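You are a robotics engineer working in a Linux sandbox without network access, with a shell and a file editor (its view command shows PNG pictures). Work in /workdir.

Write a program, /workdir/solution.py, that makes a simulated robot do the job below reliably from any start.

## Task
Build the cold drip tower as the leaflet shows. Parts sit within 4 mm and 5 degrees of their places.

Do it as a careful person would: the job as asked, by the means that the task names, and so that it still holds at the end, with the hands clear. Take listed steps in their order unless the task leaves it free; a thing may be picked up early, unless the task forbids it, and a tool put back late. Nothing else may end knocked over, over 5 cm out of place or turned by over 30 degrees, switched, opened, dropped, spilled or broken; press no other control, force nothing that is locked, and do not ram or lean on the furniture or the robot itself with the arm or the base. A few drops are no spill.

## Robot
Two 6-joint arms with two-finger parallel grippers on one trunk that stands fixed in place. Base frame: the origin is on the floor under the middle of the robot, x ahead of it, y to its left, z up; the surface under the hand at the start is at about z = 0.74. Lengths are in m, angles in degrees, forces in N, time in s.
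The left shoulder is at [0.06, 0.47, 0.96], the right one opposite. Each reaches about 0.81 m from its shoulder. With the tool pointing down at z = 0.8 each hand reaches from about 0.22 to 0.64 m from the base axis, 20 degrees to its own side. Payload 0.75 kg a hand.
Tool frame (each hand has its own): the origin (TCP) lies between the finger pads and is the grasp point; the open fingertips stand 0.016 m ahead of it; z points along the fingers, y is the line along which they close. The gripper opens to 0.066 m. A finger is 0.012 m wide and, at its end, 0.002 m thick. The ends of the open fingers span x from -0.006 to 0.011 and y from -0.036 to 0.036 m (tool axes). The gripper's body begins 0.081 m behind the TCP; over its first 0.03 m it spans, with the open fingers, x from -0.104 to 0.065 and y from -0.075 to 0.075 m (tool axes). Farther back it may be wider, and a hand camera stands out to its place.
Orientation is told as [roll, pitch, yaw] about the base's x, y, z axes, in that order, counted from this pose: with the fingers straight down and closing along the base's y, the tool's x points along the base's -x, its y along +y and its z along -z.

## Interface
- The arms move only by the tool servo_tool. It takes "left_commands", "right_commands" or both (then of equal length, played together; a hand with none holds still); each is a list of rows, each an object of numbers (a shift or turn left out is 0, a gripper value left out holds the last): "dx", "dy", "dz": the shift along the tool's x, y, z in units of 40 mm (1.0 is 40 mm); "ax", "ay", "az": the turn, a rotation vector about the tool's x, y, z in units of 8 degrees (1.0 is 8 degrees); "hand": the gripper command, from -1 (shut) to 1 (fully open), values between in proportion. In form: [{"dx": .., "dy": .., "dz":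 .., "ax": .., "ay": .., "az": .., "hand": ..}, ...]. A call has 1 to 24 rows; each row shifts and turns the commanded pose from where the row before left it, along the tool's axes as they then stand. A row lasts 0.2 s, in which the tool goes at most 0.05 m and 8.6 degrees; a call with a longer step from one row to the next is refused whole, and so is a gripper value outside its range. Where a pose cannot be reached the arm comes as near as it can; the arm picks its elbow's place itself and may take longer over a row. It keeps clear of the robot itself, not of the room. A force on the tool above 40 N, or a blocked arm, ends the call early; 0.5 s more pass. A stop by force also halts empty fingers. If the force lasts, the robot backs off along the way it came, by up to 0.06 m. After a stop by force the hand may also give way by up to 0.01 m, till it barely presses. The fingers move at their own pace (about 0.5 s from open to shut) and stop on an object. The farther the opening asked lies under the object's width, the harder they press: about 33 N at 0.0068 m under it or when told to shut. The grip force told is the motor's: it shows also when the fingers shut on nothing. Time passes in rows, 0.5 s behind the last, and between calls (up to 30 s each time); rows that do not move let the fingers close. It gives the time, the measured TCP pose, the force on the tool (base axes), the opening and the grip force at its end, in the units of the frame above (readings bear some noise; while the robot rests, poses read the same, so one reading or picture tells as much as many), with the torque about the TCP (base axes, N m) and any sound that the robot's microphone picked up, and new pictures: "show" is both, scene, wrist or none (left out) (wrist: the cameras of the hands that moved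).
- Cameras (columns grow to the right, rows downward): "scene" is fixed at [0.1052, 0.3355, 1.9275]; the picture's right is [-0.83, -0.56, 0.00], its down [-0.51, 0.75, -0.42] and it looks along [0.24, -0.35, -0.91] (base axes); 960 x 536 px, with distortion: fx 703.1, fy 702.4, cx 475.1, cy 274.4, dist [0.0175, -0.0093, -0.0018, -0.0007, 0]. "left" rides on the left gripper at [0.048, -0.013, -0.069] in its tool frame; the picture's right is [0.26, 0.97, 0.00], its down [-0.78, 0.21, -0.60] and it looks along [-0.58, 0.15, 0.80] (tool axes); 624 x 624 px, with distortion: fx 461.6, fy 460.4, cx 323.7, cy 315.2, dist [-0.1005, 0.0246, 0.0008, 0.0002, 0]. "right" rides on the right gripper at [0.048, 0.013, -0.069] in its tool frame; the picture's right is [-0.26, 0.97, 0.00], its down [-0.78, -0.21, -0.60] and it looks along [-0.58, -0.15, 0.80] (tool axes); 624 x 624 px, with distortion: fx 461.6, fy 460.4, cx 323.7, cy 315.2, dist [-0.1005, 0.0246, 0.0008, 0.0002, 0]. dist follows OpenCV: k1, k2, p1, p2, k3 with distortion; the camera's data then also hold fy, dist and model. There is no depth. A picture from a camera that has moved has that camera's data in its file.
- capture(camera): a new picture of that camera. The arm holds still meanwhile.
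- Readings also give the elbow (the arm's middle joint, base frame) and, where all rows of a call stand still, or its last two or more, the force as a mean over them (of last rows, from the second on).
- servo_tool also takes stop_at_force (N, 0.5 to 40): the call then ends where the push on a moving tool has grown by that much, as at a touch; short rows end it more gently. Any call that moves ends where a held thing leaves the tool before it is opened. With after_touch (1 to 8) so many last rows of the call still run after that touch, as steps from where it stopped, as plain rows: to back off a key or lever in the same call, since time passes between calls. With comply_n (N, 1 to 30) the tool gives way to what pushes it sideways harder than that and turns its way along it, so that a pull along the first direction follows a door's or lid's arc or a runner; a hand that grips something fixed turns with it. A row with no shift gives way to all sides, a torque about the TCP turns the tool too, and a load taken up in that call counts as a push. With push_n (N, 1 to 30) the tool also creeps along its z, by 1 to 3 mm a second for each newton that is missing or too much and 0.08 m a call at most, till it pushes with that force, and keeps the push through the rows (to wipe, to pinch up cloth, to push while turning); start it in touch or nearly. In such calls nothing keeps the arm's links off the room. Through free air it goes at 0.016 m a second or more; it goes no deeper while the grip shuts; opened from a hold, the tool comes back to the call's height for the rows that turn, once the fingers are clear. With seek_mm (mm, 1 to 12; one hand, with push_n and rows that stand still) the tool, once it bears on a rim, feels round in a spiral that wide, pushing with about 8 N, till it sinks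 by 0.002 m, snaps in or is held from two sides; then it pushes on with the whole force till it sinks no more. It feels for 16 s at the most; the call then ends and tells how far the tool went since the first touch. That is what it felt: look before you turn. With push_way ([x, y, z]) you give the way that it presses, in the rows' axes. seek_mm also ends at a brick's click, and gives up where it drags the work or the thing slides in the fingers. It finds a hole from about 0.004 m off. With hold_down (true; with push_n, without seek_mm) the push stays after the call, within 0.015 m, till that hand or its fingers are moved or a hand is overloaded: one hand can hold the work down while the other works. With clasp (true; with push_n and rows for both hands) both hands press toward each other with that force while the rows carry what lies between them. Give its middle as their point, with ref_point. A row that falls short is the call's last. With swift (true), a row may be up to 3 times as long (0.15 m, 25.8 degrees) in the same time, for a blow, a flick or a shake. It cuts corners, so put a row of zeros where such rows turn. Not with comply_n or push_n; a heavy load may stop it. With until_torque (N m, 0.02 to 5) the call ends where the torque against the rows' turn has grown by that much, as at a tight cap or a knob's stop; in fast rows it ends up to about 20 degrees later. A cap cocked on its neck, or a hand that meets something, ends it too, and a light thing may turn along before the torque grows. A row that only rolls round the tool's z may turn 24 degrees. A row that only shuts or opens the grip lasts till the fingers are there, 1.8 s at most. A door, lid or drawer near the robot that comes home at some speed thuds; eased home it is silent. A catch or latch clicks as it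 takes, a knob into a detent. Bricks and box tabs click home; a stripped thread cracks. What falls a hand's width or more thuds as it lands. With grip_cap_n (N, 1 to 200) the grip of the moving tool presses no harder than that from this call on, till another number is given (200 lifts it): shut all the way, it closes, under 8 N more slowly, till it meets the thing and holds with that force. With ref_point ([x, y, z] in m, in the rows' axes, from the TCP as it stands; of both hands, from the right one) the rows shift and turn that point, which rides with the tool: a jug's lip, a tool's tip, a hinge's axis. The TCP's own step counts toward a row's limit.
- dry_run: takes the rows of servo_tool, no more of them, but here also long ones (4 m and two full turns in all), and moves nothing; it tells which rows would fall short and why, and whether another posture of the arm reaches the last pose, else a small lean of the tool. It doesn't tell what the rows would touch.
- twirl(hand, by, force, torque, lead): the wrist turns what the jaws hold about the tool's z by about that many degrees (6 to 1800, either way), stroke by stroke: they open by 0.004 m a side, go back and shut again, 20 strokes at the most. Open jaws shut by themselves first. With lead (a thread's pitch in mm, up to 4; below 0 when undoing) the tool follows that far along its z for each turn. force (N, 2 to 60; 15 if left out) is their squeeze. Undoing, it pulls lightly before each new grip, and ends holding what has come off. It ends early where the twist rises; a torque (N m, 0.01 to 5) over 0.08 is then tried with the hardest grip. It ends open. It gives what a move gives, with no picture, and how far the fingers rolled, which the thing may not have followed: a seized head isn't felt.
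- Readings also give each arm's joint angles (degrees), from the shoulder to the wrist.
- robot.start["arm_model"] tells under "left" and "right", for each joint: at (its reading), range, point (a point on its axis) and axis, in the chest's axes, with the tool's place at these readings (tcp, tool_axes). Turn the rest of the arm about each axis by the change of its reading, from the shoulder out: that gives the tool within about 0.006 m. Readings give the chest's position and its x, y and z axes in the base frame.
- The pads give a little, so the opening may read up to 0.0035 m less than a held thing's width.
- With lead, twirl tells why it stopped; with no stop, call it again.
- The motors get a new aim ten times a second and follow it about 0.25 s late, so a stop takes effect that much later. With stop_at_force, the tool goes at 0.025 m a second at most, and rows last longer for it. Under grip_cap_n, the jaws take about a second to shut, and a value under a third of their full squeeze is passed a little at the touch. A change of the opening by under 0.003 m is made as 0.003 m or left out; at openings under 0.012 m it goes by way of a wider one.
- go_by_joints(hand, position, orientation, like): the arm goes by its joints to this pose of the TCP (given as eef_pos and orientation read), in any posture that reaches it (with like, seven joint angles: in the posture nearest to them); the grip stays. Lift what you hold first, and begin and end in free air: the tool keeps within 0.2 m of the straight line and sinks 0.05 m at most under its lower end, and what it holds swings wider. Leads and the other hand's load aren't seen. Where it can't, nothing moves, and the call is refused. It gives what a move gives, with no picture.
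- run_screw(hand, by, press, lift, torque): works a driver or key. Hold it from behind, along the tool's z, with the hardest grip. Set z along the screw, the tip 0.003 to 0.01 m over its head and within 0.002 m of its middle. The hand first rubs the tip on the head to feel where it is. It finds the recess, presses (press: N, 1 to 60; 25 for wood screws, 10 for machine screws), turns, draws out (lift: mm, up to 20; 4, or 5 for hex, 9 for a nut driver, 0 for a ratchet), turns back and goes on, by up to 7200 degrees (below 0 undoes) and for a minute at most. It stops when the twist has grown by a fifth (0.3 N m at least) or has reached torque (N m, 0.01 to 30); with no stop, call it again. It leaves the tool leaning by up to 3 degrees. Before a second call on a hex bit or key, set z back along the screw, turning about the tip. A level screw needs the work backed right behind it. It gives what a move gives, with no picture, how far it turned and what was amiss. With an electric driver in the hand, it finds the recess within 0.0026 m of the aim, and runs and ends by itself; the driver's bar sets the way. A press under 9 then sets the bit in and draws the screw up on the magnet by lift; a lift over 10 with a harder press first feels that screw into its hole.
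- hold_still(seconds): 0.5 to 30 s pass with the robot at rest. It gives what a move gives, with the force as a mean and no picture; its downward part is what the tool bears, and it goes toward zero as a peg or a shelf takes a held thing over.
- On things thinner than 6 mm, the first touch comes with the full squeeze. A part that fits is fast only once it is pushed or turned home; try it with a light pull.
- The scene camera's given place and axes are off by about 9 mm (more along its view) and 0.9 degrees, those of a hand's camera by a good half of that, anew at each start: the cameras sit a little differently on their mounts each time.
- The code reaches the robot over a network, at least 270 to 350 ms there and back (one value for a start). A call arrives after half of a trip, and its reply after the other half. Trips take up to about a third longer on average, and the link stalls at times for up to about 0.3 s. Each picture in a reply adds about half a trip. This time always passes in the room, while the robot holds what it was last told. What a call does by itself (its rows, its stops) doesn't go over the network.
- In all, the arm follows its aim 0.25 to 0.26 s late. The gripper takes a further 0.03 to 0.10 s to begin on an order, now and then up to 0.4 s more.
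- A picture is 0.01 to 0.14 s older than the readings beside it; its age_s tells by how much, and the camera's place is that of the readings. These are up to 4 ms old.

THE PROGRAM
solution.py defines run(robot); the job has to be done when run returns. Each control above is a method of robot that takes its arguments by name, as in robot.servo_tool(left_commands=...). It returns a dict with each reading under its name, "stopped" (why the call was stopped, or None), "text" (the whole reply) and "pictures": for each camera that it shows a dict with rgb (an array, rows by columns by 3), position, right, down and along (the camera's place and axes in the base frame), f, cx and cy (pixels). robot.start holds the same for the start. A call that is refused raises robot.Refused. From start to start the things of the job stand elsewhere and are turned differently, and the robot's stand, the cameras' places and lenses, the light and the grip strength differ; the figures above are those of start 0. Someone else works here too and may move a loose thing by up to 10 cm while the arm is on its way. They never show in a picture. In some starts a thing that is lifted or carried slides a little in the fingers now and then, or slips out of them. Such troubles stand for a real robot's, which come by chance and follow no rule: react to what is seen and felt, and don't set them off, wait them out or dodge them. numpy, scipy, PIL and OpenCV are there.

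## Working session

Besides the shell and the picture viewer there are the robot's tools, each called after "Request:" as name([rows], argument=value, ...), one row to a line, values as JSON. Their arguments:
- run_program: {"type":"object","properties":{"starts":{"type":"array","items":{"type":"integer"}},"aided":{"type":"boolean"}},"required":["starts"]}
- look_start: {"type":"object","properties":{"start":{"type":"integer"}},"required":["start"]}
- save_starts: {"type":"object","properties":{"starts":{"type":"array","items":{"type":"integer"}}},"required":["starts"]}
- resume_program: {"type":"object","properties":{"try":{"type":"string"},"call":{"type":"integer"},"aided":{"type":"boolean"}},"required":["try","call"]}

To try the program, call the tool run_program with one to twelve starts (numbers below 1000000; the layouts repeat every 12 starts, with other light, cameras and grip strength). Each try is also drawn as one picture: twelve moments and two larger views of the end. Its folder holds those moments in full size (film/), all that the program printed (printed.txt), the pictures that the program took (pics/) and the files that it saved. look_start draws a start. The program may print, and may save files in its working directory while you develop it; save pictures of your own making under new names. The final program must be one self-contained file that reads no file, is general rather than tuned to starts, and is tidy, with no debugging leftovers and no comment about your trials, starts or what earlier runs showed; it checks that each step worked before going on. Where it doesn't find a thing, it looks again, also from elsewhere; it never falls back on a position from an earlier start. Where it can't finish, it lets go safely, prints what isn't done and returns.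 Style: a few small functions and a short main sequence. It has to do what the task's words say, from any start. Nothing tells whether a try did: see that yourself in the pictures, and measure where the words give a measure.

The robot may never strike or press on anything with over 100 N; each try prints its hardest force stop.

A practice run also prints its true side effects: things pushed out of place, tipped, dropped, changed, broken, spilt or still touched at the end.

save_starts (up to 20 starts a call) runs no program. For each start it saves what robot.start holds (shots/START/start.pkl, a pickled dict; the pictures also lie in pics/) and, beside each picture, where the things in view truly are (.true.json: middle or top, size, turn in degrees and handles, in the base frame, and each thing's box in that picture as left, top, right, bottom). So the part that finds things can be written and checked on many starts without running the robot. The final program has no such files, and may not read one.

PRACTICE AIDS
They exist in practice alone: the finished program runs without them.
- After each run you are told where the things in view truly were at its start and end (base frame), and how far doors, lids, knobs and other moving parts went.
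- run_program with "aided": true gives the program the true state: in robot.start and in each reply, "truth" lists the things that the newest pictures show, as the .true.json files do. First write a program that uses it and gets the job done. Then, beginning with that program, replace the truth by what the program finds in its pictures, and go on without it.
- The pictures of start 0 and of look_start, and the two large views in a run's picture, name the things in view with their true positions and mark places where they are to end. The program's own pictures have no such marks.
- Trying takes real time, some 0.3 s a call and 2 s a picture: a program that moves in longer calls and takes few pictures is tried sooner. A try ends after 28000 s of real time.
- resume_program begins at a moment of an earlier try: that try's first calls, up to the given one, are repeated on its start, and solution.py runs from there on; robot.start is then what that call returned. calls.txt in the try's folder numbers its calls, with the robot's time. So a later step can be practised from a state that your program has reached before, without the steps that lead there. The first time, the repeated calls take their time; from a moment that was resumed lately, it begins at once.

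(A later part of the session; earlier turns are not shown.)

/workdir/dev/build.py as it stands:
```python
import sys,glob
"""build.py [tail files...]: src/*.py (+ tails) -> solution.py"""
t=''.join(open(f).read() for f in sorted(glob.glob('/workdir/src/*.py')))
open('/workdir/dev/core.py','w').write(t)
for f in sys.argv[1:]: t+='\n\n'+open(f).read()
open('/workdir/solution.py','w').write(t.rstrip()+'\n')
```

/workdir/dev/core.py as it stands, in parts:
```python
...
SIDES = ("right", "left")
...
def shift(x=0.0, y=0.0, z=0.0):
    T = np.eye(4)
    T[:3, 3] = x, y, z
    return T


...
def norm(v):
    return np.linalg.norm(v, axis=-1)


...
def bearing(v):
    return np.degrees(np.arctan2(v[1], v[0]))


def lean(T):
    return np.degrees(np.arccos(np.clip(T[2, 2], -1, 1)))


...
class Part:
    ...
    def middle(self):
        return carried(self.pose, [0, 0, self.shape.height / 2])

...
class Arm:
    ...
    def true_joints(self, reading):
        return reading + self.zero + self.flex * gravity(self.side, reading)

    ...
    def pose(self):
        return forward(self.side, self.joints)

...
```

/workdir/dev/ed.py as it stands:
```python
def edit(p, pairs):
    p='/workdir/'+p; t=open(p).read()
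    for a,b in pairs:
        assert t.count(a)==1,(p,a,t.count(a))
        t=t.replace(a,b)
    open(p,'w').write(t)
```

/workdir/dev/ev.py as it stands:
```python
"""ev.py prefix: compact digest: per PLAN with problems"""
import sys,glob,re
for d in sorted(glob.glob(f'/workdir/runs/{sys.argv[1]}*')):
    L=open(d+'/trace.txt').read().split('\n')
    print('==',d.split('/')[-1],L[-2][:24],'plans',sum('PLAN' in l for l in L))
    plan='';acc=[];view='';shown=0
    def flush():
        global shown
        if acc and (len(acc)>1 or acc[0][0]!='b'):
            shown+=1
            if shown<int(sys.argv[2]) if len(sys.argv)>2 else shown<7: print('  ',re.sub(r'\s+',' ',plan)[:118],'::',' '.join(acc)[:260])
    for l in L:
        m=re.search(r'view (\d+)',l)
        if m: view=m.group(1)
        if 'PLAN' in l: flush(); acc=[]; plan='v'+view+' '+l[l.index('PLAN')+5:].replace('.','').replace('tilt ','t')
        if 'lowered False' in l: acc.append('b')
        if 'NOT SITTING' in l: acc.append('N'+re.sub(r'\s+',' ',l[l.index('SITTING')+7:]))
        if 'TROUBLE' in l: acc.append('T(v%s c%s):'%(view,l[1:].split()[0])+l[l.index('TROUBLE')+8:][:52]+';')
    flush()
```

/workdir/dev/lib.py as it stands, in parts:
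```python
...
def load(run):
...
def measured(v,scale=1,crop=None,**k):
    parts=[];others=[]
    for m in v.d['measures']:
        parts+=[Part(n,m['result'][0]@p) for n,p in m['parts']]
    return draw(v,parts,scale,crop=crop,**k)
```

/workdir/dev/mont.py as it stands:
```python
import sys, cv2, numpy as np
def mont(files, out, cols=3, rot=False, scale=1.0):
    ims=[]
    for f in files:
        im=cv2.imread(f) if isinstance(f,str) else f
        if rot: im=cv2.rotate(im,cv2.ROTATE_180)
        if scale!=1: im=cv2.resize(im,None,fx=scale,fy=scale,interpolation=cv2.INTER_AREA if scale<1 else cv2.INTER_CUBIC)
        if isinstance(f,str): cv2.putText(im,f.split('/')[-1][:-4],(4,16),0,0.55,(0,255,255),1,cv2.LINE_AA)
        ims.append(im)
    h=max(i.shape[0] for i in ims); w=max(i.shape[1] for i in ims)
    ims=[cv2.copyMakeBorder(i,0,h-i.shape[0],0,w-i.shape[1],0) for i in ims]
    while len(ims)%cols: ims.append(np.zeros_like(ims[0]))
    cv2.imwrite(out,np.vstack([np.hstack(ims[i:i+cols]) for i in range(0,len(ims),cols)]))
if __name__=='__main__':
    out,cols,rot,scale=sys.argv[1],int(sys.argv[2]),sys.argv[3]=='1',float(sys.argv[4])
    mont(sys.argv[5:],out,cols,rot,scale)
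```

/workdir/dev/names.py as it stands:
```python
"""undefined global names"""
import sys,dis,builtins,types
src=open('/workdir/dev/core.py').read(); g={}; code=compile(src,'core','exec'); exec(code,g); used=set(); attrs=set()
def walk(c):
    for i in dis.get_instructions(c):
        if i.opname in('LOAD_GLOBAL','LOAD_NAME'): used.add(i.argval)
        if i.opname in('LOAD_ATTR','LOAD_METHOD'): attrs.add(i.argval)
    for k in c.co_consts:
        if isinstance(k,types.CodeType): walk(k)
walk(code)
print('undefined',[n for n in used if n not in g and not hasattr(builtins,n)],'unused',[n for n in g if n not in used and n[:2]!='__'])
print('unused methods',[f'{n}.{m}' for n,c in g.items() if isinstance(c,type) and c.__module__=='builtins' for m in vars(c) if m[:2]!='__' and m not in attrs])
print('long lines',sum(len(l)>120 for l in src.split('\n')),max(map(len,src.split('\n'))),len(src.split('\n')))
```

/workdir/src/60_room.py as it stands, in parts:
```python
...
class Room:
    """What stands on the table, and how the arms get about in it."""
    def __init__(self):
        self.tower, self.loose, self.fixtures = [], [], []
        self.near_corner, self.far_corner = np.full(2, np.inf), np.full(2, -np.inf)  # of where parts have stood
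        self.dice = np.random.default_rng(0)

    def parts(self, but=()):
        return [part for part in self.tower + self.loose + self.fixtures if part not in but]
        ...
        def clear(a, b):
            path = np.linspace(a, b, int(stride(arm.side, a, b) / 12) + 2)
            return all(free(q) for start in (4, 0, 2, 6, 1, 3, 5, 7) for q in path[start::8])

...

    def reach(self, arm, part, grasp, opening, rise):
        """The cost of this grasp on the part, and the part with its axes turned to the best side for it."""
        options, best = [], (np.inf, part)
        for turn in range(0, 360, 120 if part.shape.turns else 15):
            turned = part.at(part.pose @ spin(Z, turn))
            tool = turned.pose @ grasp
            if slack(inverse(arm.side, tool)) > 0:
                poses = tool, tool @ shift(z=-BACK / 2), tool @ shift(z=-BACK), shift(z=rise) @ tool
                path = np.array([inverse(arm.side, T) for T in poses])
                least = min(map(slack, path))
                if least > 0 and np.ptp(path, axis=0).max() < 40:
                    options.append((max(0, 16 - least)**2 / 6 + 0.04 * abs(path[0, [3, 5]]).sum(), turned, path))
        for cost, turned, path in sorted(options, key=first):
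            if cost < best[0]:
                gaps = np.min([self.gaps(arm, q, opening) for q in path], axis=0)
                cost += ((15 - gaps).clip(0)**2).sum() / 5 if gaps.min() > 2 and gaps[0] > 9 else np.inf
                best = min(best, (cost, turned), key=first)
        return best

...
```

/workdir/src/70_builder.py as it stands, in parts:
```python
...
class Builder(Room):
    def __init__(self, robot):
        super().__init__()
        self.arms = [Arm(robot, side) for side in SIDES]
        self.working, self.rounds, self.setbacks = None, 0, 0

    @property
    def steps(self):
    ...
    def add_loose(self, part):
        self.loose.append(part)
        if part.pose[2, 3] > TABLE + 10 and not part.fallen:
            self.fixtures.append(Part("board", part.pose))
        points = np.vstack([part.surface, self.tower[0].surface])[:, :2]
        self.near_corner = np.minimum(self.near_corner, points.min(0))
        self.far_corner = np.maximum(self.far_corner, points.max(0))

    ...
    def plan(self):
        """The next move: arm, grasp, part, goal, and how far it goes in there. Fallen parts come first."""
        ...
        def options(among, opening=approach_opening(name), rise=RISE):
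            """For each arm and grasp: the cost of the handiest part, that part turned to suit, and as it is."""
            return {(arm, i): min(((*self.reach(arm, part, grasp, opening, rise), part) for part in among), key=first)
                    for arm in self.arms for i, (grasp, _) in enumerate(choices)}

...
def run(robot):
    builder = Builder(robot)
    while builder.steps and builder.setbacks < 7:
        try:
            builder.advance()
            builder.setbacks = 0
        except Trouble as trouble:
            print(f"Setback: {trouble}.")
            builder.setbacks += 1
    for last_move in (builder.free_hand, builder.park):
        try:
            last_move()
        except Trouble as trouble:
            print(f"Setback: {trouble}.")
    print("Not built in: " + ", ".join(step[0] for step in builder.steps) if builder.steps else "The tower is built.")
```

Request:
run_program(starts=[76,77,78,79,80,81,82,83,84,85,86,87])

```text
start 76: the program ran to its end; ended at 921 s after 462 calls; force stops 0; side effects: none; picture: runs/025_start76/film.png
truly, at the start (base frame, m): tower base middle [0.524, -0.029, 0.758], turned -85.0 degrees; walnut pillar middle [0.564, 0.349, 0.815], turned 95.0 degrees; walnut pillar middle [0.569, 0.293, 0.815], turned 95.0 degrees; walnut pillar middle [0.573, 0.238, 0.815], turned 95.0 degrees; walnut pillar middle [0.62, 0.354, 0.815], turned 95.0 degrees; walnut pillar middle [0.625, 0.298, 0.815], turned 95.0 degrees; walnut pillar middle [0.629, 0.242, 0.815], turned 95.0 degrees; walnut shelf middle [0.362, 0.154, 0.746], turned -93.0 degrees; walnut shelf middle [0.427, 0.329, 0.746], turned 18.0 degrees; glass carafe middle [0.403, -0.183, 0.782], turned -94.0 degrees; grounds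 chamber middle [0.308, -0.2, 0.778], turned 169.0 degrees; white filter middle [0.529, -0.373, 0.774], turned 70.0 degrees; water flask middle [0.533, -0.203, 0.785], turned -166.0 degrees; flask lid middle [0.646, -0.328, 0.755], turned -140.0 degrees
truly, at the end (base frame, m): tower base middle [0.524, -0.029, 0.758], turned -85.0 degrees; walnut pillar middle [0.487, 0.024, 0.825], turned 85.0 degrees; walnut pillar middle [0.588, -0.023, 0.937], turned -5.0 degrees; walnut pillar middle [0.588, -0.023, 0.825], turned 11.0 degrees; walnut pillar middle [0.488, 0.024, 0.937], turned 70.0 degrees; walnut pillar middle [0.498, -0.086, 0.937], turned 25.0 degrees; walnut pillar middle [0.498, -0.087, 0.825], turned 10.0 degrees; walnut shelf middle [0.541, -0.027, 0.98], turned -85.0 degrees; walnut shelf middle [0.515, -0.015, 0.868], turned 35.0 degrees; glass carafe middle [0.525, -0.028, 0.804], turned -88.0 degrees; grounds chamber middle [0.525, -0.029, 0.9], turned 84.0 degrees; white filter middle [0.525, -0.029, 0.914], turned 75.0 degrees; water flask middle [0.525, -0.029, 1.019], turned -115.0 degrees; flask lid middle [0.525, -0.029, 1.071], turned -59.0 degrees; roast sign middle [0.545, -0.615, 0.813], turned 0.0 degrees; black-labelled bean jar middle [0.465, -0.695, 0.775], turned -90.0 degrees
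The tower is built.

start 77: the program ran to its end; ended at 1385 s after 646 calls; force stops 0; side effects: none; picture: runs/025_start77/film.png
truly, at the start (base frame, m): tower base middle [0.488, -0.114, 0.758], turned -91.0 degrees; walnut pillar middle [0.496, 0.218, 0.815], turned 95.0 degrees; walnut pillar middle [0.5, 0.162, 0.815], turned 95.0 degrees; walnut pillar middle [0.505, 0.106, 0.815], turned 95.0 degrees; walnut pillar middle [0.551, 0.223, 0.815], turned 95.0 degrees; walnut pillar middle [0.556, 0.167, 0.815], turned 95.0 degrees; walnut pillar middle [0.561, 0.111, 0.815], turned 95.0 degrees; walnut shelf middle [0.356, 0.065, 0.746], turned -90.0 degrees; walnut shelf middle [0.359, 0.241, 0.746], turned -167.0 degrees; glass carafe middle [0.323, -0.294, 0.782], turned 83.0 degrees; grounds chamber middle [0.358, -0.425, 0.778], turned 75.0 degrees; white filter middle [0.617, -0.396, 0.774], turned 136.0 degrees; water flask middle [0.445, -0.274, 0.785], turned 19.0 degrees; flask lid middle [0.504, -0.388, 0.755], turned -120.0 degrees
truly, at the end (base frame, m): tower base middle [0.488, -0.114, 0.758], turned -91.0 degrees; walnut pillar middle [0.455, -0.169, 0.825], turned 63.0 degrees; walnut pillar middle [0.551, -0.115, 0.937], turned 32.0 degrees; walnut pillar middle [0.552, -0.115, 0.825], turned 49.0 degrees; walnut pillar middle [0.456, -0.058, 0.825], turned 78.0 degrees; walnut pillar middle [0.457, -0.058, 0.937], turned 64.0 degrees; walnut pillar middle [0.456, -0.169, 0.937], turned 49.0 degrees; walnut shelf middle [0.504, -0.114, 0.868], turned -91.0 degrees; walnut shelf middle [0.479, -0.128, 0.98], turned 149.0 degrees; glass carafe middle [0.488, -0.114, 0.804], turned 96.0 degrees; grounds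 chamber middle [0.488, -0.113, 0.9], turned 128.0 degrees; white filter middle [0.488, -0.112, 0.914], turned 179.0 degrees; water flask middle [0.487, -0.114, 1.019], turned 32.0 degrees; flask lid middle [0.487, -0.115, 1.072], turned -46.0 degrees; roast sign middle [0.495, -0.715, 0.813], turned 0.0 degrees; sign holder middle [0.495, -0.715, 0.751], turned 0.0 degrees
truly, parts that move: door lever turns from 0 (shut) to 40 (open) degrees: -0 at the start, -0 to -0 on the way, -0 at the end; light switch rocker turns from -7 (shut) to 7 (open) degrees: 7 at the start, 7 to 7 on the way, 7 at the end
Setback: the chamber has slipped in the right hand.
The tower is built.

start 78: the program ran to its end; ended at 971 s after 460 calls; force stops 0; side effects: none; picture: runs/025_start78/film.png
truly, at the start (base frame, m): tower base middle [0.421, -0.074, 0.758], turned -98.0 degrees; walnut pillar middle [0.503, 0.286, 0.815], turned 96.0 degrees; walnut pillar middle [0.509, 0.23, 0.815], turned 96.0 degrees; walnut pillar middle [0.515, 0.175, 0.815], turned 96.0 degrees; walnut pillar middle [0.559, 0.292, 0.815], turned 96.0 degrees; walnut pillar middle [0.565, 0.237, 0.815], turned 96.0 degrees; walnut pillar middle [0.571, 0.181, 0.815], turned 96.0 degrees; walnut shelf middle [0.389, 0.109, 0.746], turned -91.0 degrees; walnut shelf middle [0.35, 0.288, 0.746], turned 32.0 degrees; glass carafe middle [0.405, -0.425, 0.782], turned -1.0 degrees; grounds chamber middle [0.381, -0.305, 0.778], turned -172.0 degrees; white filter middle [0.498, -0.369, 0.774], turned -37.0 degrees; water flask middle [0.511, -0.238, 0.785], turned -16.0 degrees; flask lid middle [0.643, -0.344, 0.755], turned -116.0 degrees; tower leaflet middle [0.729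, -0.075, 0.873], turned -90.0 degrees; peg board middle [0.537, 0.234, 0.751], turned -84.0 degrees
truly, at the end (base frame, m): tower base middle [0.421, -0.074, 0.758], turned -98.0 degrees; walnut pillar middle [0.382, -0.125, 0.825], turned 75.0 degrees; walnut pillar middle [0.397, -0.015, 0.825], turned 74.0 degrees; walnut pillar middle [0.485, -0.083, 0.937], turned 0.0 degrees; walnut pillar middle [0.485, -0.083, 0.825], turned 90.0 degrees; walnut pillar middle [0.397, -0.015, 0.937], turned 74.0 degrees; walnut pillar middle [0.382, -0.125, 0.937], turned 30.0 degrees; walnut shelf middle [0.437, -0.077, 0.868], turned -98.0 degrees; walnut shelf middle [0.438, -0.076, 0.98], turned -98.0 degrees; glass carafe middle [0.422, -0.074, 0.804], turned 37.0 degrees; grounds chamber middle [0.422, -0.074, 0.9], turned -132.0 degrees; white filter middle [0.42, -0.075, 0.914], turned 2.0 degrees; water flask middle [0.421, -0.074, 1.019], turned 7.0 degrees; flask lid middle [0.422, -0.074, 1.072], turned -79.0 degrees; roast sign middle [0.495, -0.665, 0.813], turned 0.0 degrees; black-labelled bean jar middle [0.415, -0.745, 0.775], turned -90.0 degrees
Setback: the chamber is not where it was.
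The tower is built.

start 79: the program ran to its end; ended at 1022 s after 490 calls; force stops 0; side effects: none; picture: runs/025_start79/film.png
truly, at the start (base frame, m): tower base middle [0.464, 0.02, 0.758], turned -108.0 degrees; walnut pillar middle [0.493, 0.337, 0.815], turned 105.0 degrees; walnut pillar middle [0.507, 0.283, 0.815], turned 105.0 degrees; walnut pillar middle [0.521, 0.229, 0.815], turned 105.0 degrees; walnut pillar middle [0.547, 0.351, 0.815], turned 105.0 degrees; walnut pillar middle [0.561, 0.297, 0.815], turned 105.0 degrees; walnut pillar middle [0.575, 0.243, 0.815], turned 105.0 degrees; walnut shelf middle [0.356, 0.215, 0.746], turned -90.0 degrees; walnut shelf middle [0.325, 0.366, 0.746], turned 178.0 degrees; glass carafe middle [0.303, -0.017, 0.782], turned -2.0 degrees; grounds chamber middle [0.284, -0.156, 0.778], turned 71.0 degrees; white filter middle [0.41, -0.169, 0.774], turned -30.0 degrees; water flask middle [0.481, -0.29, 0.785], turned -5.0 degrees; flask lid middle [0.611, -0.258, 0.755], turned -116.0 degrees; tower leaflet middle [0.718, 0.06, 0.873], turned -90.0 degrees
truly, at the end (base frame, m): tower base middle [0.464, 0.02, 0.758], turned -108.0 degrees; walnut pillar middle [0.525, 0.0, 0.825], turned 102.0 degrees; walnut pillar middle [0.417, -0.023, 0.825], turned 87.0 degrees; walnut pillar middle [0.45, 0.083, 0.825], turned 86.0 degrees; walnut pillar middle [0.417, -0.023, 0.937], turned 76.0 degrees; walnut pillar middle [0.451, 0.083, 0.937], turned 72.0 degrees; walnut pillar middle [0.525, 0.0, 0.937], turned 27.0 degrees; walnut shelf middle [0.479, 0.015, 0.868], turned -107.0 degrees; walnut shelf middle [0.461, 0.035, 0.98], turned 12.0 degrees; glass carafe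 middle [0.464, 0.021, 0.804], turned 11.0 degrees; grounds chamber middle [0.464, 0.02, 0.9], turned 0.0 degrees; white filter middle [0.465, 0.02, 0.914], turned -47.0 degrees; water flask middle [0.465, 0.019, 1.019], turned 112.0 degrees; flask lid middle [0.464, 0.02, 1.072], turned -43.0 degrees; roast sign middle [0.495, -0.565, 0.813], turned 0.0 degrees; black-labelled bean jar middle [0.415, -0.645, 0.775], turned -90.0 degrees
Setback: the carafe is not where it was.
The tower is built.

start 80: the program ran to its end; ended at 905 s after 431 calls; force stops 0; side effects: none; picture: runs/025_start80/film.png
truly, at the start (base frame, m): tower base middle [0.499, 0.026, 0.758], turned -104.0 degrees; walnut pillar middle [0.498, 0.405, 0.815], turned 73.0 degrees; walnut pillar middle [0.482, 0.351, 0.815], turned 73.0 degrees; walnut pillar middle [0.466, 0.297, 0.815], turned 73.0 degrees; walnut pillar middle [0.552, 0.389, 0.815], turned 73.0 degrees; walnut pillar middle [0.536, 0.335, 0.815], turned 73.0 degrees; walnut pillar middle [0.52, 0.281, 0.815], turned 73.0 degrees; walnut shelf middle [0.343, 0.231, 0.746], turned -85.0 degrees; walnut shelf middle [0.326, 0.403, 0.746], turned 9.0 degrees; glass carafe middle [0.396, -0.279, 0.782], turned 20.0 degrees; grounds chamber middle [0.3, -0.313, 0.778], turned 84.0 degrees; white filter middle [0.371, -0.123, 0.774], turned 22.0 degrees; water flask middle [0.312, -0.014, 0.785], turned 108.0 degrees; flask lid middle [0.573, -0.261, 0.755], turned 75.0 degrees; peg board middle [0.509, 0.343, 0.751], turned -107.0 degrees; tower leaflet middle [0.717, 0.022, 0.873], turned -90.0 degrees
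truly, at the end (base frame, m): tower base middle [0.499, 0.026, 0.758], turned -104.0 degrees; walnut pillar middle [0.561, 0.01, 0.825], turned 119.0 degrees; walnut pillar middle [0.454, -0.02, 0.825], turned 75.0 degrees; walnut pillar middle [0.481, 0.088, 0.825], turned 60.0 degrees; walnut pillar middle [0.561, 0.01, 0.937], turned 75.0 degrees; walnut pillar middle [0.481, 0.088, 0.937], turned 44.0 degrees; walnut pillar middle [0.455, -0.021, 0.937], turned 29.0 degrees; walnut shelf middle [0.487, 0.014, 0.868], turned 136.0 degrees; walnut shelf middle [0.495, 0.041, 0.98], turned 16.0 degrees; glass carafe middle [0.499, 0.026, 0.804], turned 82.0 degrees; grounds chamber middle [0.498, 0.026, 0.9], turned -170.0 degrees; white filter middle [0.498, 0.027, 0.914], turned -66.0 degrees; water flask middle [0.5, 0.025, 1.019], turned 154.0 degrees; flask lid middle [0.499, 0.025, 1.072], turned 151.0 degrees; roast sign middle [0.495, -0.565, 0.813], turned 0.0 degrees; black-labelled bean jar middle [0.415, -0.645, 0.775], turned -90.0 degrees
The tower is built.

start 81: the program ran to its end; ended at 894 s after 427 calls; force stops 0; side effects: none; picture: runs/025_start81/film.png
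truly, at the start (base frame, m): tower base middle [0.5, -0.008, 0.758], turned -94.0 degrees; walnut pillar middle [0.574, 0.306, 0.815], turned 91.0 degrees; walnut pillar middle [0.575, 0.25, 0.815], turned 91.0 degrees; walnut pillar middle [0.577, 0.194, 0.815], turned 91.0 degrees; walnut pillar middle [0.63, 0.307, 0.815], turned 91.0 degrees; walnut pillar middle [0.631, 0.251, 0.815], turned 91.0 degrees; walnut pillar middle [0.633, 0.195, 0.815], turned 91.0 degrees; walnut shelf middle [0.368, 0.176, 0.746], turned -99.0 degrees; walnut shelf middle [0.422, 0.369, 0.746], turned 31.0 degrees; glass carafe middle [0.323, -0.142, 0.782], turned -11.0 degrees; grounds chamber middle [0.312, -0.039, 0.778], turned 5.0 degrees; white filter middle [0.654, -0.279, 0.774], turned 33.0 degrees; water flask middle [0.461, -0.186, 0.785], turned 46.0 degrees; flask lid middle [0.419, -0.345, 0.755], turned 16.0 degrees
truly, at the end (base frame, m): tower base middle [0.5, -0.008, 0.758], turned -94.0 degrees; walnut pillar middle [0.564, -0.012, 0.825], turned 85.0 degrees; walnut pillar middle [0.564, -0.013, 0.937], turned -1.0 degrees; walnut pillar middle [0.472, 0.049, 0.825], turned 86.0 degrees; walnut pillar middle [0.465, -0.061, 0.825], turned 58.0 degrees; walnut pillar middle [0.466, -0.062, 0.937], turned 74.0 degrees; walnut pillar middle [0.472, 0.049, 0.937], turned 73.0 degrees; walnut shelf middle [0.516, -0.009, 0.868], turned -93.0 degrees; walnut shelf middle [0.518, -0.01, 0.98], turned -93.0 degrees; glass carafe middle [0.5, -0.009, 0.804], turned -13.0 degrees; grounds chamber middle [0.501, -0.008, 0.9], turned 31.0 degrees; white filter middle [0.501, -0.007, 0.914], turned 60.0 degrees; water flask middle [0.502, -0.009, 1.019], turned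 87.0 degrees; flask lid middle [0.501, -0.01, 1.071], turned 118.0 degrees; roast sign middle [0.545, -0.615, 0.813], turned 0.0 degrees; black-labelled bean jar middle [0.465, -0.695, 0.775], turned -90.0 degrees
truly, parts that move: light switch rocker turns from -7 (shut) to 7 (open) degrees: 7 at the start, 7 to 7 on the way, 7 at the end
The tower is built.

start 82: the program ran to its end; ended at 1087 s after 492 calls; force stops 0; side effects: none; picture: runs/025_start82/film.png
truly, at the start (base frame, m): tower base middle [0.473, 0.031, 0.758], turned -96.0 degrees; walnut pillar middle [0.493, 0.4, 0.815], turned 90.0 degrees; walnut pillar middle [0.494, 0.344, 0.815], turned 90.0 degrees; walnut pillar middle [0.494, 0.288, 0.815], turned 90.0 degrees; walnut pillar middle [0.549, 0.4, 0.815], turned 90.0 degrees; walnut pillar middle [0.55, 0.344, 0.815], turned 90.0 degrees; walnut pillar middle [0.55, 0.288, 0.815], turned 90.0 degrees; walnut shelf middle [0.373, 0.224, 0.746], turned -85.0 degrees; walnut shelf middle [0.337, 0.398, 0.746], turned -162.0 degrees; glass carafe middle [0.303, -0.18, 0.782], turned 91.0 degrees; grounds chamber middle [0.409, -0.289, 0.778], turned 155.0 degrees; white filter middle [0.315, -0.3, 0.774], turned -174.0 degrees; water flask middle [0.437, -0.165, 0.785], turned 5.0 degrees; flask lid middle [0.299, -0.01, 0.755], turned 124.0 degrees; tower leaflet middle [0.709, 0.061, 0.873], turned -93.0 degrees
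truly, at the end (base frame, m): tower base middle [0.473, 0.031, 0.758], turned -96.0 degrees; walnut pillar middle [0.435, -0.02, 0.825], turned 71.0 degrees; walnut pillar middle [0.435, -0.021, 0.937], turned 53.0 degrees; walnut pillar middle [0.537, 0.024, 0.937], turned 85.0 degrees; walnut pillar middle [0.447, 0.09, 0.937], turned 54.0 degrees; walnut pillar middle [0.447, 0.09, 0.825], turned 84.0 degrees; walnut shelf middle [0.489, 0.03, 0.868], turned -96.0 degrees; walnut shelf middle [0.466, 0.047, 0.98], turned 24.0 degrees; glass carafe middle [0.473, 0.031, 0.804], turned 55.0 degrees; grounds chamber middle [0.472, 0.031, 0.9], turned -98.0 degrees; white filter middle [0.472, 0.032, 0.914], turned 86.0 degrees; water flask middle [0.473, 0.033, 1.019], turned -76.0 degrees; flask lid middle [0.473, 0.032, 1.072], turned 177.0 degrees; roast sign middle [0.495, -0.565, 0.813], turned 0.0 degrees; black-labelled bean jar middle [0.415, -0.645, 0.775], turned -90.0 degrees; sign holder middle [0.495, -0.565, 0.751], turned 0.0 degrees
truly, parts that move: light switch rocker turns from -7 (shut) to 7 (open) degrees: 7 at the start, 7 to 7 on the way, 7 at the end
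Setback: the chamber has slipped in the right hand.
The tower is built.

start 83: the program ran to its end; ended at 1120 s after 531 calls; force stops 0; side effects: none; picture: runs/025_start83/film.png
truly, at the start (base frame, m): tower base middle [0.449, -0.112, 0.758], turned -92.0 degrees; walnut pillar middle [0.498, 0.192, 0.815], turned 93.0 degrees; walnut pillar middle [0.501, 0.136, 0.815], turned 93.0 degrees; walnut pillar middle [0.503, 0.08, 0.815], turned 93.0 degrees; walnut pillar middle [0.554, 0.195, 0.815], turned 93.0 degrees; walnut pillar middle [0.557, 0.139, 0.815], turned 93.0 degrees; walnut pillar middle [0.559, 0.083, 0.815], turned 93.0 degrees; walnut shelf middle [0.354, 0.072, 0.746], turned -90.0 degrees; walnut shelf middle [0.362, 0.256, 0.746], turned -121.0 degrees; glass carafe middle [0.299, -0.286, 0.782], turned -151.0 degrees; grounds chamber middle [0.286, -0.388, 0.778], turned 82.0 degrees; white filter middle [0.466, -0.475, 0.774], turned 106.0 degrees; water flask middle [0.522, -0.317, 0.785], turned -64.0 degrees; flask lid middle [0.71, -0.427, 0.755], turned 132.0 degrees; door lever middle [0.764, 0.611, 1.021], turned to -0.0 degrees (shut 0.0, open 40.0); tower leaflet middle [0.703, -0.114, 0.873], turned -92.0 degrees
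truly, at the end (base frame, m): tower base middle [0.449, -0.112, 0.758], turned -92.0 degrees; walnut pillar middle [0.419, -0.055, 0.825], turned 62.0 degrees; walnut pillar middle [0.416, -0.166, 0.825], turned 47.0 degrees; walnut pillar middle [0.513, -0.114, 0.825], turned 151.0 degrees; walnut pillar middle [0.514, -0.114, 0.937], turned 60.0 degrees; walnut pillar middle [0.419, -0.055, 0.937], turned 61.0 degrees; walnut pillar middle [0.416, -0.166, 0.937], turned 61.0 degrees; walnut shelf middle [0.465, -0.113, 0.868], turned -92.0 degrees; walnut shelf middle [0.465, -0.113, 0.98], turned -92.0 degrees; glass carafe middle [0.449, -0.112, 0.804], turned -137.0 degrees; grounds chamber middle [0.449, -0.112, 0.9], turned 110.0 degrees; white filter middle [0.448, -0.112, 0.914], turned 150.0 degrees; water flask middle [0.448, -0.113, 1.019], turned -35.0 degrees; flask lid middle [0.449, -0.113, 1.072], turned 175.0 degrees; roast sign middle [0.495, -0.715, 0.813], turned 0.0 degrees; sign holder middle [0.495, -0.715, 0.751], turned 0.0 degrees
truly, parts that move: door lever turns from 0 (shut) to 40 (open) degrees: -0 at the start, -0 to -0 on the way, -0 at the end
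The tower is built.

start 84: the program ran to its end; ended at 1109 s after 539 calls; force stops 0; side effects: none; picture: runs/025_start84/film.png
truly, at the start (base frame, m): tower base middle [0.539, -0.124, 0.758], turned -87.0 degrees; walnut pillar middle [0.529, 0.209, 0.815], turned 90.0 degrees; walnut pillar middle [0.529, 0.153, 0.815], turned 90.0 degrees; walnut pillar middle [0.529, 0.097, 0.815], turned 90.0 degrees; walnut pillar middle [0.585, 0.209, 0.815], turned 90.0 degrees; walnut pillar middle [0.585, 0.153, 0.815], turned 90.0 degrees; walnut pillar middle [0.585, 0.097, 0.815], turned 90.0 degrees; walnut shelf middle [0.423, 0.058, 0.746], turned -90.0 degrees; walnut shelf middle [0.417, 0.22, 0.746], turned -96.0 degrees; glass carafe middle [0.359, -0.215, 0.782], turned 69.0 degrees; grounds chamber middle [0.678, -0.412, 0.778], turned -134.0 degrees; white filter middle [0.456, -0.286, 0.774], turned -9.0 degrees; water flask middle [0.575, -0.275, 0.785], turned 90.0 degrees; flask lid middle [0.505, -0.438, 0.755], turned -12.0 degrees; peg board middle [0.557, 0.153, 0.751], turned -90.0 degrees; tower leaflet middle [0.741, -0.08, 0.873], turned -90.0 degrees
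truly, at the end (base frame, m): tower base middle [0.539, -0.124, 0.758], turned -87.0 degrees; walnut pillar middle [0.51, -0.181, 0.825], turned 34.0 degrees; walnut pillar middle [0.603, -0.12, 0.825], turned 49.0 degrees; walnut pillar middle [0.504, -0.071, 0.825], turned 93.0 degrees; walnut pillar middle [0.603, -0.12, 0.937], turned 51.0 degrees; walnut pillar middle [0.504, -0.07, 0.937], turned 95.0 degrees; walnut pillar middle [0.51, -0.181, 0.937], turned 35.0 degrees; walnut shelf middle [0.556, -0.123, 0.868], turned -87.0 degrees; walnut shelf middle [0.555, -0.123, 0.98], turned -87.0 degrees; glass carafe middle [0.539, -0.125, 0.804], turned 58.0 degrees; grounds chamber middle [0.539, -0.124, 0.9], turned -100.0 degrees; white filter middle [0.539, -0.123, 0.914], turned -6.0 degrees; water flask middle [0.54, -0.124, 1.019], turned 109.0 degrees; flask lid middle [0.54, -0.125, 1.072], turned -23.0 degrees; roast sign middle [0.545, -0.715, 0.813], turned 0.0 degrees; black-labelled bean jar middle [0.465, -0.795, 0.775], turned -90.0 degrees
truly, parts that move: light switch rocker turns from -7 (shut) to 7 (open) degrees: 7 at the start, 7 to 7 on the way, 7 at the end
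The tower is built.

start 85: the program ran to its end; ended at 1400 s after 611 calls; force stops 0; side effects: none; picture: runs/025_start85/film.png
truly, at the start (base frame, m): tower base middle [0.405, -0.064, 0.758], turned -94.0 degrees; walnut pillar middle [0.391, 0.287, 0.815], turned 86.0 degrees; walnut pillar middle [0.387, 0.231, 0.815], turned 86.0 degrees; walnut pillar middle [0.383, 0.175, 0.815], turned 86.0 degrees; walnut pillar middle [0.447, 0.282, 0.815], turned 86.0 degrees; walnut pillar middle [0.443, 0.227, 0.815], turned 86.0 degrees; walnut pillar middle [0.438, 0.171, 0.815], turned 86.0 degrees; walnut shelf middle [0.27, 0.119, 0.746], turned -91.0 degrees; walnut shelf middle [0.248, 0.294, 0.746], turned -30.0 degrees; glass carafe middle [0.225, -0.265, 0.782], turned -79.0 degrees; grounds chamber middle [0.21, -0.038, 0.778], turned 33.0 degrees; white filter middle [0.339, -0.369, 0.774], turned 124.0 degrees; water flask middle [0.431, -0.244, 0.785], turned 28.0 degrees; flask lid middle [0.518, -0.402, 0.755], turned -158.0 degrees; roast sign middle [0.395, -0.665, 0.813], turned 0.0 degrees; peg board middle [0.415, 0.229, 0.751], turned -94.0 degrees
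truly, at the end (base frame, m): tower base middle [0.405, -0.064, 0.758], turned -94.0 degrees; walnut pillar middle [0.369, -0.117, 0.825], turned 83.0 degrees; walnut pillar middle [0.377, -0.007, 0.825], turned 81.0 degrees; walnut pillar middle [0.377, -0.007, 0.937], turned 81.0 degrees; walnut pillar middle [0.469, -0.068, 0.825], turned 97.0 degrees; walnut pillar middle [0.469, -0.069, 0.937], turned 141.0 degrees; walnut pillar middle [0.37, -0.118, 0.937], turned 141.0 degrees; walnut shelf middle [0.398, -0.049, 0.868], turned 26.0 degrees; walnut shelf middle [0.398, -0.05, 0.98], turned 26.0 degrees; glass carafe middle [0.406, -0.064, 0.804], turned -21.0 degrees; grounds chamber middle [0.406, -0.064, 0.9], turned 163.0 degrees; white filter middle [0.407, -0.063, 0.914], turned 165.0 degrees; water flask middle [0.406, -0.065, 1.019], turned 54.0 degrees; flask lid middle [0.406, -0.065, 1.072], turned -84.0 degrees; roast sign middle [0.395, -0.665, 0.813], turned 0.0 degrees; sign holder middle [0.395, -0.665, 0.751], turned 0.0 degrees
truly, parts that move: door lever turns from 0 (shut) to 40 (open) degrees: -0 at the start, -0 to -0 on the way, -0 at the end; light switch rocker turns from -7 (shut) to 7 (open) degrees: 7 at the start, 7 to 7 on the way, 7 at the end
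Setback: the chamber is not where it was.
Setback: the chamber is not where it was.
Setback: the chamber is not where it was.
Setback: the chamber is not where it was.
Setback: the chamber is not where it was.
The tower is built.

start 86: the program ran to its end; ended at 1116 s after 531 calls; force stops 0; side effects: none; picture: runs/025_start86/film.png
truly, at the start (base frame, m): tower base middle [0.47, -0.183, 0.758], turned -72.0 degrees; walnut pillar middle [0.517, 0.155, 0.815], turned 88.0 degrees; walnut pillar middle [0.516, 0.099, 0.815], turned 88.0 degrees; walnut pillar middle [0.514, 0.043, 0.815], turned 88.0 degrees; walnut pillar middle [0.573, 0.154, 0.815], turned 88.0 degrees; walnut pillar middle [0.572, 0.098, 0.815], turned 88.0 degrees; walnut pillar middle [0.57, 0.042, 0.815], turned 88.0 degrees; walnut shelf middle [0.388, 0.023, 0.746], turned -81.0 degrees; walnut shelf middle [0.363, 0.204, 0.746], turned -72.0 degrees; glass carafe middle [0.296, -0.221, 0.782], turned 101.0 degrees; grounds chamber middle [0.315, -0.126, 0.778], turned 98.0 degrees; white filter middle [0.445, -0.524, 0.774], turned -59.0 degrees; water flask middle [0.383, -0.368, 0.785], turned -175.0 degrees; flask lid middle [0.511, -0.409, 0.755], turned -83.0 degrees; door lever middle [0.764, 0.561, 1.021], turned to -0.0 degrees (shut 0.0, open 40.0); door middle [0.764, 0.85, 0.999], turned to 0.0 degrees (shut 0.0, open 100.0)
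truly, at the end (base frame, m): tower base middle [0.47, -0.183, 0.758], turned -72.0 degrees; walnut pillar middle [0.457, -0.245, 0.825], turned 32.0 degrees; walnut pillar middle [0.532, -0.163, 0.825], turned 32.0 degrees; walnut pillar middle [0.423, -0.14, 0.825], turned 46.0 degrees; walnut pillar middle [0.422, -0.14, 0.937], turned 92.0 degrees; walnut pillar middle [0.457, -0.245, 0.937], turned 38.0 degrees; walnut pillar middle [0.532, -0.163, 0.937], turned 47.0 degrees; walnut shelf middle [0.486, -0.178, 0.868], turned -72.0 degrees; walnut shelf middle [0.485, -0.178, 0.98], turned -72.0 degrees; glass carafe middle [0.471, -0.183, 0.804], turned 89.0 degrees; grounds chamber middle [0.47, -0.183, 0.9], turned 70.0 degrees; white filter middle [0.47, -0.183, 0.914], turned -11.0 degrees; water flask middle [0.47, -0.183, 1.019], turned -153.0 degrees; flask lid middle [0.47, -0.183, 1.072], turned -35.0 degrees; roast sign middle [0.495, -0.765, 0.813], turned 0.0 degrees; door lever middle [0.764, 0.561, 1.021], turned to -0.0 degrees (shut 0.0, open 40.0)
truly, parts that move: door lever turns from 0 (shut) to 40 (open) degrees: -0 at the start, -0 to -0 on the way, -0 at the end; door turns from 0 (shut) to 100 (open) degrees: 0 at the start, 0 to 0 on the way, 0 at the end
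The tower is built.

start 87: the program ran to its end; ended at 947 s after 461 calls; force stops 0; side effects: none; picture: runs/025_start87/film.png
truly, at the start (base frame, m): tower base middle [0.484, 0.028, 0.758], turned -72.0 degrees; walnut pillar middle [0.528, 0.307, 0.815], turned 87.0 degrees; walnut pillar middle [0.525, 0.251, 0.815], turned 87.0 degrees; walnut pillar middle [0.522, 0.195, 0.815], turned 87.0 degrees; walnut pillar middle [0.583, 0.305, 0.815], turned 87.0 degrees; walnut pillar middle [0.581, 0.249, 0.815], turned 87.0 degrees; walnut pillar middle [0.578, 0.193, 0.815], turned 87.0 degrees; walnut shelf middle [0.347, 0.235, 0.746], turned -103.0 degrees; walnut shelf middle [0.335, 0.423, 0.746], turned -70.0 degrees; glass carafe middle [0.319, -0.096, 0.782], turned 3.0 degrees; grounds chamber middle [0.304, -0.286, 0.778], turned -31.0 degrees; white filter middle [0.3, 0.048, 0.774], turned -41.0 degrees; water flask middle [0.565, -0.305, 0.785], turned -178.0 degrees; flask lid middle [0.464, -0.246, 0.755], turned -54.0 degrees; door lever middle [0.764, 0.762, 1.021], turned to -0.0 degrees (shut 0.0, open 40.0)
truly, at the end (base frame, m): tower base middle [0.484, 0.028, 0.758], turned -72.0 degrees; walnut pillar middle [0.545, 0.048, 0.825], turned 89.0 degrees; walnut pillar middle [0.437, 0.072, 0.825], turned 89.0 degrees; walnut pillar middle [0.545, 0.048, 0.937], turned 75.0 degrees; walnut pillar middle [0.471, -0.034, 0.825], turned 60.0 degrees; walnut pillar middle [0.47, -0.034, 0.937], turned 90.0 degrees; walnut pillar middle [0.437, 0.071, 0.937], turned 74.0 degrees; walnut shelf middle [0.481, 0.012, 0.868], turned 168.0 degrees; walnut shelf middle [0.481, 0.013, 0.98], turned 168.0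 degrees; glass carafe middle [0.484, 0.028, 0.804], turned 20.0 degrees; grounds chamber middle [0.484, 0.029, 0.9], turned -119.0 degrees; white filter middle [0.485, 0.029, 0.914], turned 7.0 degrees; water flask middle [0.484, 0.028, 1.019], turned -72.0 degrees; flask lid middle [0.484, 0.028, 1.072], turned 53.0 degrees; roast sign middle [0.495, -0.565, 0.813], turned 0.0 degrees; black-labelled bean jar middle [0.415, -0.645, 0.775], turned -90.0 degrees
truly, parts that move: door lever turns from 0 (shut) to 40 (open) degrees: -0 at the start, -0 to -0 on the way, -0 at the end; light switch rocker turns from -7 (shut) to 7 (open) degrees: 7 at the start, 7 to 7 on the way, 7 at the end
The tower is built.
```

```bash
cd /workdir; python3 dev/ev.py 025 9 | cut -c1-200 | grep -v '^== .*' ; grep -A4 'PLAN.*chamber' runs/025_start85/trace.txt | grep -E 'PLAN|measure_part' | cut -c1-140
```

```text
   v63 right t10 chamber [ 357 -428 740] hd 15 -> chamber [ 490 -120 862] hd 44 final :: T(v66 c280):the chamber has slipped in the right hand;
   v49 right t10 chamber [ 389 -298 740] hd 30 -> chamber [425 -67 862] hd 53 final :: T(v50 c194):the chamber is not where it was;
   v left t10 carafe [299 -17 740] hd -60 -> carafe [461 20 762] hd -48 final :: T(v24 c75):the carafe is not where it was;
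   v56 right t30 filter [ 652 -285 740] hd 15 -> filter [500 -10 880] hd 41 final :: N 3 [ 3.4 -0.5 0.1 -0.1 -0.6 -0.3]
   v49 right t30 chamber [ 409 -289 740] hd 90 -> chamber [474 33 862] hd 54 final :: T(v52 c202):the chamber has slipped in the right hand;
   v58 right t20 chamber [210 -40 740] hd -180 -> chamber [406 -66 862] hd 56 final :: T(v60 c223):the chamber is not where it was;
   v60 right t20 chamber [210 -40 740] hd -180 -> chamber [406 -66 862] hd 56 final :: T(v75 c261):the chamber is not where it was;
   v75 right t20 chamber [210 -39 740] hd -180 -> chamber [406 -66 862] hd 56 final :: T(v90 c299):the chamber is not where it was;
   v90 right t20 chamber [210 -40 740] hd 180 -> chamber [406 -66 862] hd 56 final :: T(v105 c337):the chamber is not where it was;
   v105 right t20 chamber [210 -40 740] hd -180 -> chamber [406 -66 862] hd 56 final :: T(v120 c374):the chamber is not where it was;
[213 1230s c190s] PLAN right tilt 20 chamber [210. -40. 740.] hd -180 -> chamber [406. -66. 862.] hd 56 final
[221 1245s c191s]   view 59 measure_part chamber [ 0.3  0.9 -1.9 -0.2 -0.   0. ] match 0.39 n 123
[223 1249s c191s]   view 60 measure_part chamber [-1.2  0.2 -2.1 -0.  -0.2  0. ] match 0.28 n 126
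[255 1343s c209s] PLAN right tilt 20 chamber [210. -40. 740.] hd -180 -> chamber [406. -66. 862.] hd 56 final
[259 1351s c210s]   view 74 measure_part chamber [ 0.6  1.  -1.9 -0.1  0.   0. ] match 0.39 n 123
[261 1353s c210s]   view 75 measure_part chamber [-1.1  0.1 -2.1 -0.1 -0.2  0. ] match 0.29 n 123
[293 1453s c228s] PLAN right tilt 20 chamber [210. -39. 740.] hd -180 -> chamber [406. -66. 862.] hd 56 final
[297 1463s c229s]   view 89 measure_part chamber [ 0.5  0.9 -1.8 -0.2  0.  -0. ] match 0.40 n 122
[299 1467s c230s]   view 90 measure_part chamber [-0.7  0.3 -1.7  0.2 -0.3  0. ] match 0.29 n 123
[331 1577s c248s] PLAN right tilt 20 chamber [210. -40. 740.] hd 180 -> chamber [406. -66. 862.] hd 56 final
[335 1584s c249s]   view 104 measure_part chamber [ 0.6  0.8 -1.8 -0.2  0.  -0. ] match 0.39 n 122
[337 1587s c249s]   view 105 measure_part chamber [-1.1  0.4 -2.2 -0.1 -0.2  0. ] match 0.31 n 122
[368 1685s c267s] PLAN right tilt 20 chamber [210. -40. 740.] hd -180 -> chamber [406. -66. 862.] hd 56 final
[372 1694s c268s]   view 119 measure_part chamber [ 0.3  1.  -1.7 -0.1  0.   0. ] match 0.37 n 124
[374 1697s c268s]   view 120 measure_part chamber [-1.   0.1 -2.1 -0.1 -0.2  0. ] match 0.30 n 123
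[406 1780s c286s] PLAN right tilt 10 chamber [210. -40. 740.] hd 0 -> chamber [406. -66. 862.] hd 131 final
[409 1785s c286s]   view 134 measure_part chamber [-0.5  0.4 -0.4 -0.1 -0.4 -0. ] match 0.84 n 99
[411 1787s c287s]   view 135 measure_part chamber [-0.1 -0.  -0.2 -0.  -0.1  0. ] match 0.91 n 99
```

```bash
cd /workdir/dev; cat > q2.py <<'E'
from lib import *
arms,V,calls=load('025_start85')
ims=[cv2.resize(measured(V[i]),(500,500)) for i in (59,60)]
cv2.imwrite('../v/a.png',np.hstack(ims))
for i in (59,60,134): print(V[i].arm.true_joints(V[i].reading))
E
OMP_NUM_THREADS=1 python3 q2.py
```

```text
[  60.96   34.21   79.29   17.69   77.28 -124.87]
[  61.93   36.2    81.37   18.09   73.28 -125.16]
[65.04 30.11 84.33  9.68 69.94 61.46]
```

View /workdir/v/a.png

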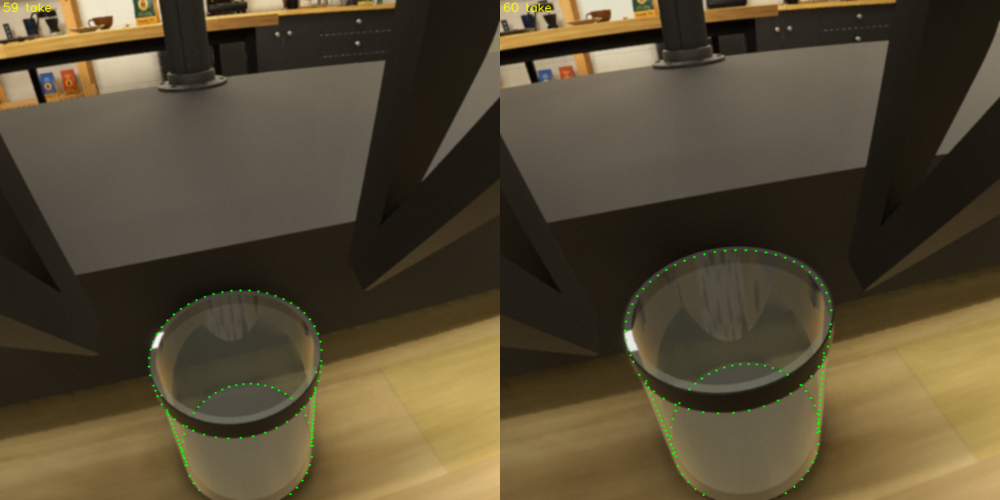

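```bash
cd /workdir; python3 - <<'E'
import sys; sys.path.insert(0,'dev')
from ed import edit
edit('src/60_room.py',[
('''        self.dice = np.random.default_rng(0)

    def parts''','''        self.mishaps = []  # where the hand was each time that the present step failed
        self.dice = np.random.default_rng(0)

    def parts'''),
('''                    options.append((max(0, 16 - least)**2 / 6 + 0.04 * abs(path[0, [3, 5]]).sum(), turned, path))
''','''                    strain = max(0, 16 - least)**2 / 6 + 0.04 * abs(path[0, [3, 5]]).sum()
                    options.append((strain + self.bad_side(tool), turned, path))
'''),
('''    def reach(self, arm, part''','''    def bad_side(self, tool):
        """The cost of coming again from a side from which the step has failed more than once."""
        count = sum(norm(T[:3, 3] - tool[:3, 3]) < 80 and T[:, X] @ tool[:, X] > 0.7 for T in self.mishaps)
        return 30 * max(0, count - 1)

    def reach(self, arm, part'''),
])
edit('src/70_builder.py',[
('''        self.working, self.rounds, self.setbacks = None, 0, 0

''','''        self.working, self.rounds = None, 0

    @property
    def setbacks(self):
        return len(self.mishaps)

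'''),
('''            builder.setbacks = 0
''','''            builder.mishaps.clear()
'''),
('''            builder.setbacks += 1
''','''            builder.mishaps.append((builder.working or builder.arms[0]).pose)
'''),
])
E
python3 dev/build.py dev/spy.py; python3 dev/names.py; grep -n 'setbacks' dev/dry*.py | head; cd dev; cat > q3.py <<'E'
from lib import *
import re
arms,V,calls=load('025_start85')
B=Builder.__new__(Builder); Room.__init__(B); B.working=None; B.rounds=1
class A: pass
B.arms=[]
for s in SIDES: a=A(); a.side=s; B.arms.append(a)
m=V[59].d['measures'][0]; O=[Part(*x) for x in m['others']]; ch=Part(*m['parts'][0])
base=[p for p in O if p.name=='base'][0]
B.tower=[p for p in O if norm(p.middle[:2]-base.middle[:2])<70]; B.fixtures=[p for p in O if p.name in('board','leaflet')]
for p in [p for p in O if p not in B.tower+B.fixtures]+[ch]: B.add_loose(p)
for k in range(7):
    arm,g,part,goal,depth=B.plan(); T=part.pose@g
    print(k,arm.side,'tilt %.0f hd %.0f'%(180-lean(g),bearing(-T[:,0])),depth)
    B.mishaps.append(T@shift(z=-38))
E
OMP_NUM_THREADS=1 python3 q3.py
```

```text
undefined [] unused ['run']
unused methods []
long lines 0 120 1370
dev/dry.py:62:    while B.steps and B.setbacks<3:
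dev/dry.py:64:            if B.setbacks: B.free_hand(); B.overview()
dev/dry.py:68:            B.setbacks=0
dev/dry.py:70:            B.log.append('!!'+str(e)); B.setbacks+=1
dev/dry2.py:62:    while B.steps and B.setbacks<3:
dev/dry2.py:64:            if B.setbacks: B.free_hand(); B.overview()
dev/dry2.py:68:            B.setbacks=0
dev/dry2.py:70:            B.log.append('!!'+str(e)); B.setbacks+=1
dev/dry3.py:21:    while len(B.steps)==n and B.setbacks<2:
dev/dry3.py:23:            if B.setbacks: B.free_hand(); B.overview()
0 right tilt 20 hd -180 12
1 right tilt 20 hd -180 12
2 right tilt 10 hd 0 12
3 right tilt 10 hd 0 12
4 right tilt 20 hd -180 12
5 right tilt 20 hd -180 12
6 right tilt 10 hd 0 12
```

```bash
cd /workdir; rm -rf src_v6; cp -r src src_v6; python3 dev/build.py; python3 dev/names.py; grep -n -iE 'open\(|pickle|truth|imwrite|trial|start [0-9]|run [0-9]|debug|TODO' solution.py; grep -n 'print(' solution.py; grep -n '#' solution.py | cut -c1-140; md5sum solution.py; tail -22 solution.py
```

```text
undefined [] unused ['run']
unused methods []
long lines 0 120 1370
1341:            todo = len(self.steps)
1344:            if len(self.steps) < todo:
1362:            print(f"Setback: {trouble}.")
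1368:            print(f"Setback: {trouble}.")
1369:    print("Not built in: " + ", ".join(step[0] for step in builder.steps) if builder.steps else "The tower is built.")
27:# ---------------------------------------------------------------- poses and kinematics
132:# ---------------------------------------------------------------- the parts' shapes
144:        self.tubes = np.array(tubes, float)  # x, y, inner radius, outer radius, bottom, top, opaque
354:# ---------------------------------------------------------------- pictures
554:# ---------------------------------------------------------------- the arms
558:SAG = np.array([0, 0.165, 0.155, 0.9, 0.45, 0])  # degrees that a joint gives per N m
559:FRICTION = np.array([0.27, 0.2, 0.43, 0.13, 0.13, 0.3])  # degrees that it trails its command
687:# ---------------------------------------------------------------- calibration
689:FLEX = np.array([0, 0, 0.01, 0.35, 0.12, 0])  # degrees per N m that the readings miss
753:# ---------------------------------------------------------------- finding ways and grasps
755:BACK = 65  # how far short of a part the hand looks at it
756:RISE = 35  # how far a part is lifted straight up
757:# Per part: the grasp's distance from its axis, the fingertips' height, the depth between them, the width there.
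760:# How a fallen part lies: the lean of its axis and the height of its middle.
824:        self.near_corner, self.far_corner = np.full(2, np.inf), np.full(2, -np.inf)  # of where parts have stood
825:        self.mishaps = []  # where the hand was each time that the present step failed
935:# ---------------------------------------------------------------- looking and handling
938:# The leaflet's steps: part, its seats, their height over the table, how far it goes in.
943:RACK = 12  # how far over the table the pillars stand on their board
944:HOVER = 20  # how far over the mouth of its seat a part is looked at
945:PARALLAX = 1.0  # how much nearer than it is a held part looks, compared with the tower
946:PLAY = {"filter": 3, "lid": 3}  # how far off their seat those parts may be that the seat does not guide
947:RELAY = 45  # the cost of setting a part down on the way
948:NUDGES = [(0, 0), (0, 0), (2, 0), (-2, 0), (3, 1.5), (1, -2)]  # how far beyond and beside a seat each attempt aims
949:# How a part may have slid in the fingers: how far down, by what turn about the pads, and the doubt of that turn.
1017:    # ------------------------------------------------------------ the table
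1136:    # ------------------------------------------------------------ planning a move
1168:        moves = [(cost + 10 * RELAY * fallen, key, puts)]  # a fallen part had better be stood up first
1182:    # ------------------------------------------------------------ measuring from close by
1236:    # ------------------------------------------------------------ handling
1298:        return sinks(0.3, 3.5) or sinks(-3, 4.3)  # the arm may trail its command
914af4fff1332df234f2d498676108de  solution.py
            self.take(arm, part, grasp)
            self.put(arm, goal, depth)
            if depth:
                return
        raise Trouble(f"the {part.name} does not get nearer to the tower")


def run(robot):
    builder = Builder(robot)
    while builder.steps and builder.setbacks < 7:
        try:
            builder.advance()
            builder.mishaps.clear()
        except Trouble as trouble:
            print(f"Setback: {trouble}.")
            builder.mishaps.append((builder.working or builder.arms[0]).pose)
    for last_move in (builder.free_hand, builder.park):
        try:
            last_move()
        except Trouble as trouble:
            print(f"Setback: {trouble}.")
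    print("Not built in: " + ", ".join(step[0] for step in builder.steps) if builder.steps else "The tower is built.")
```

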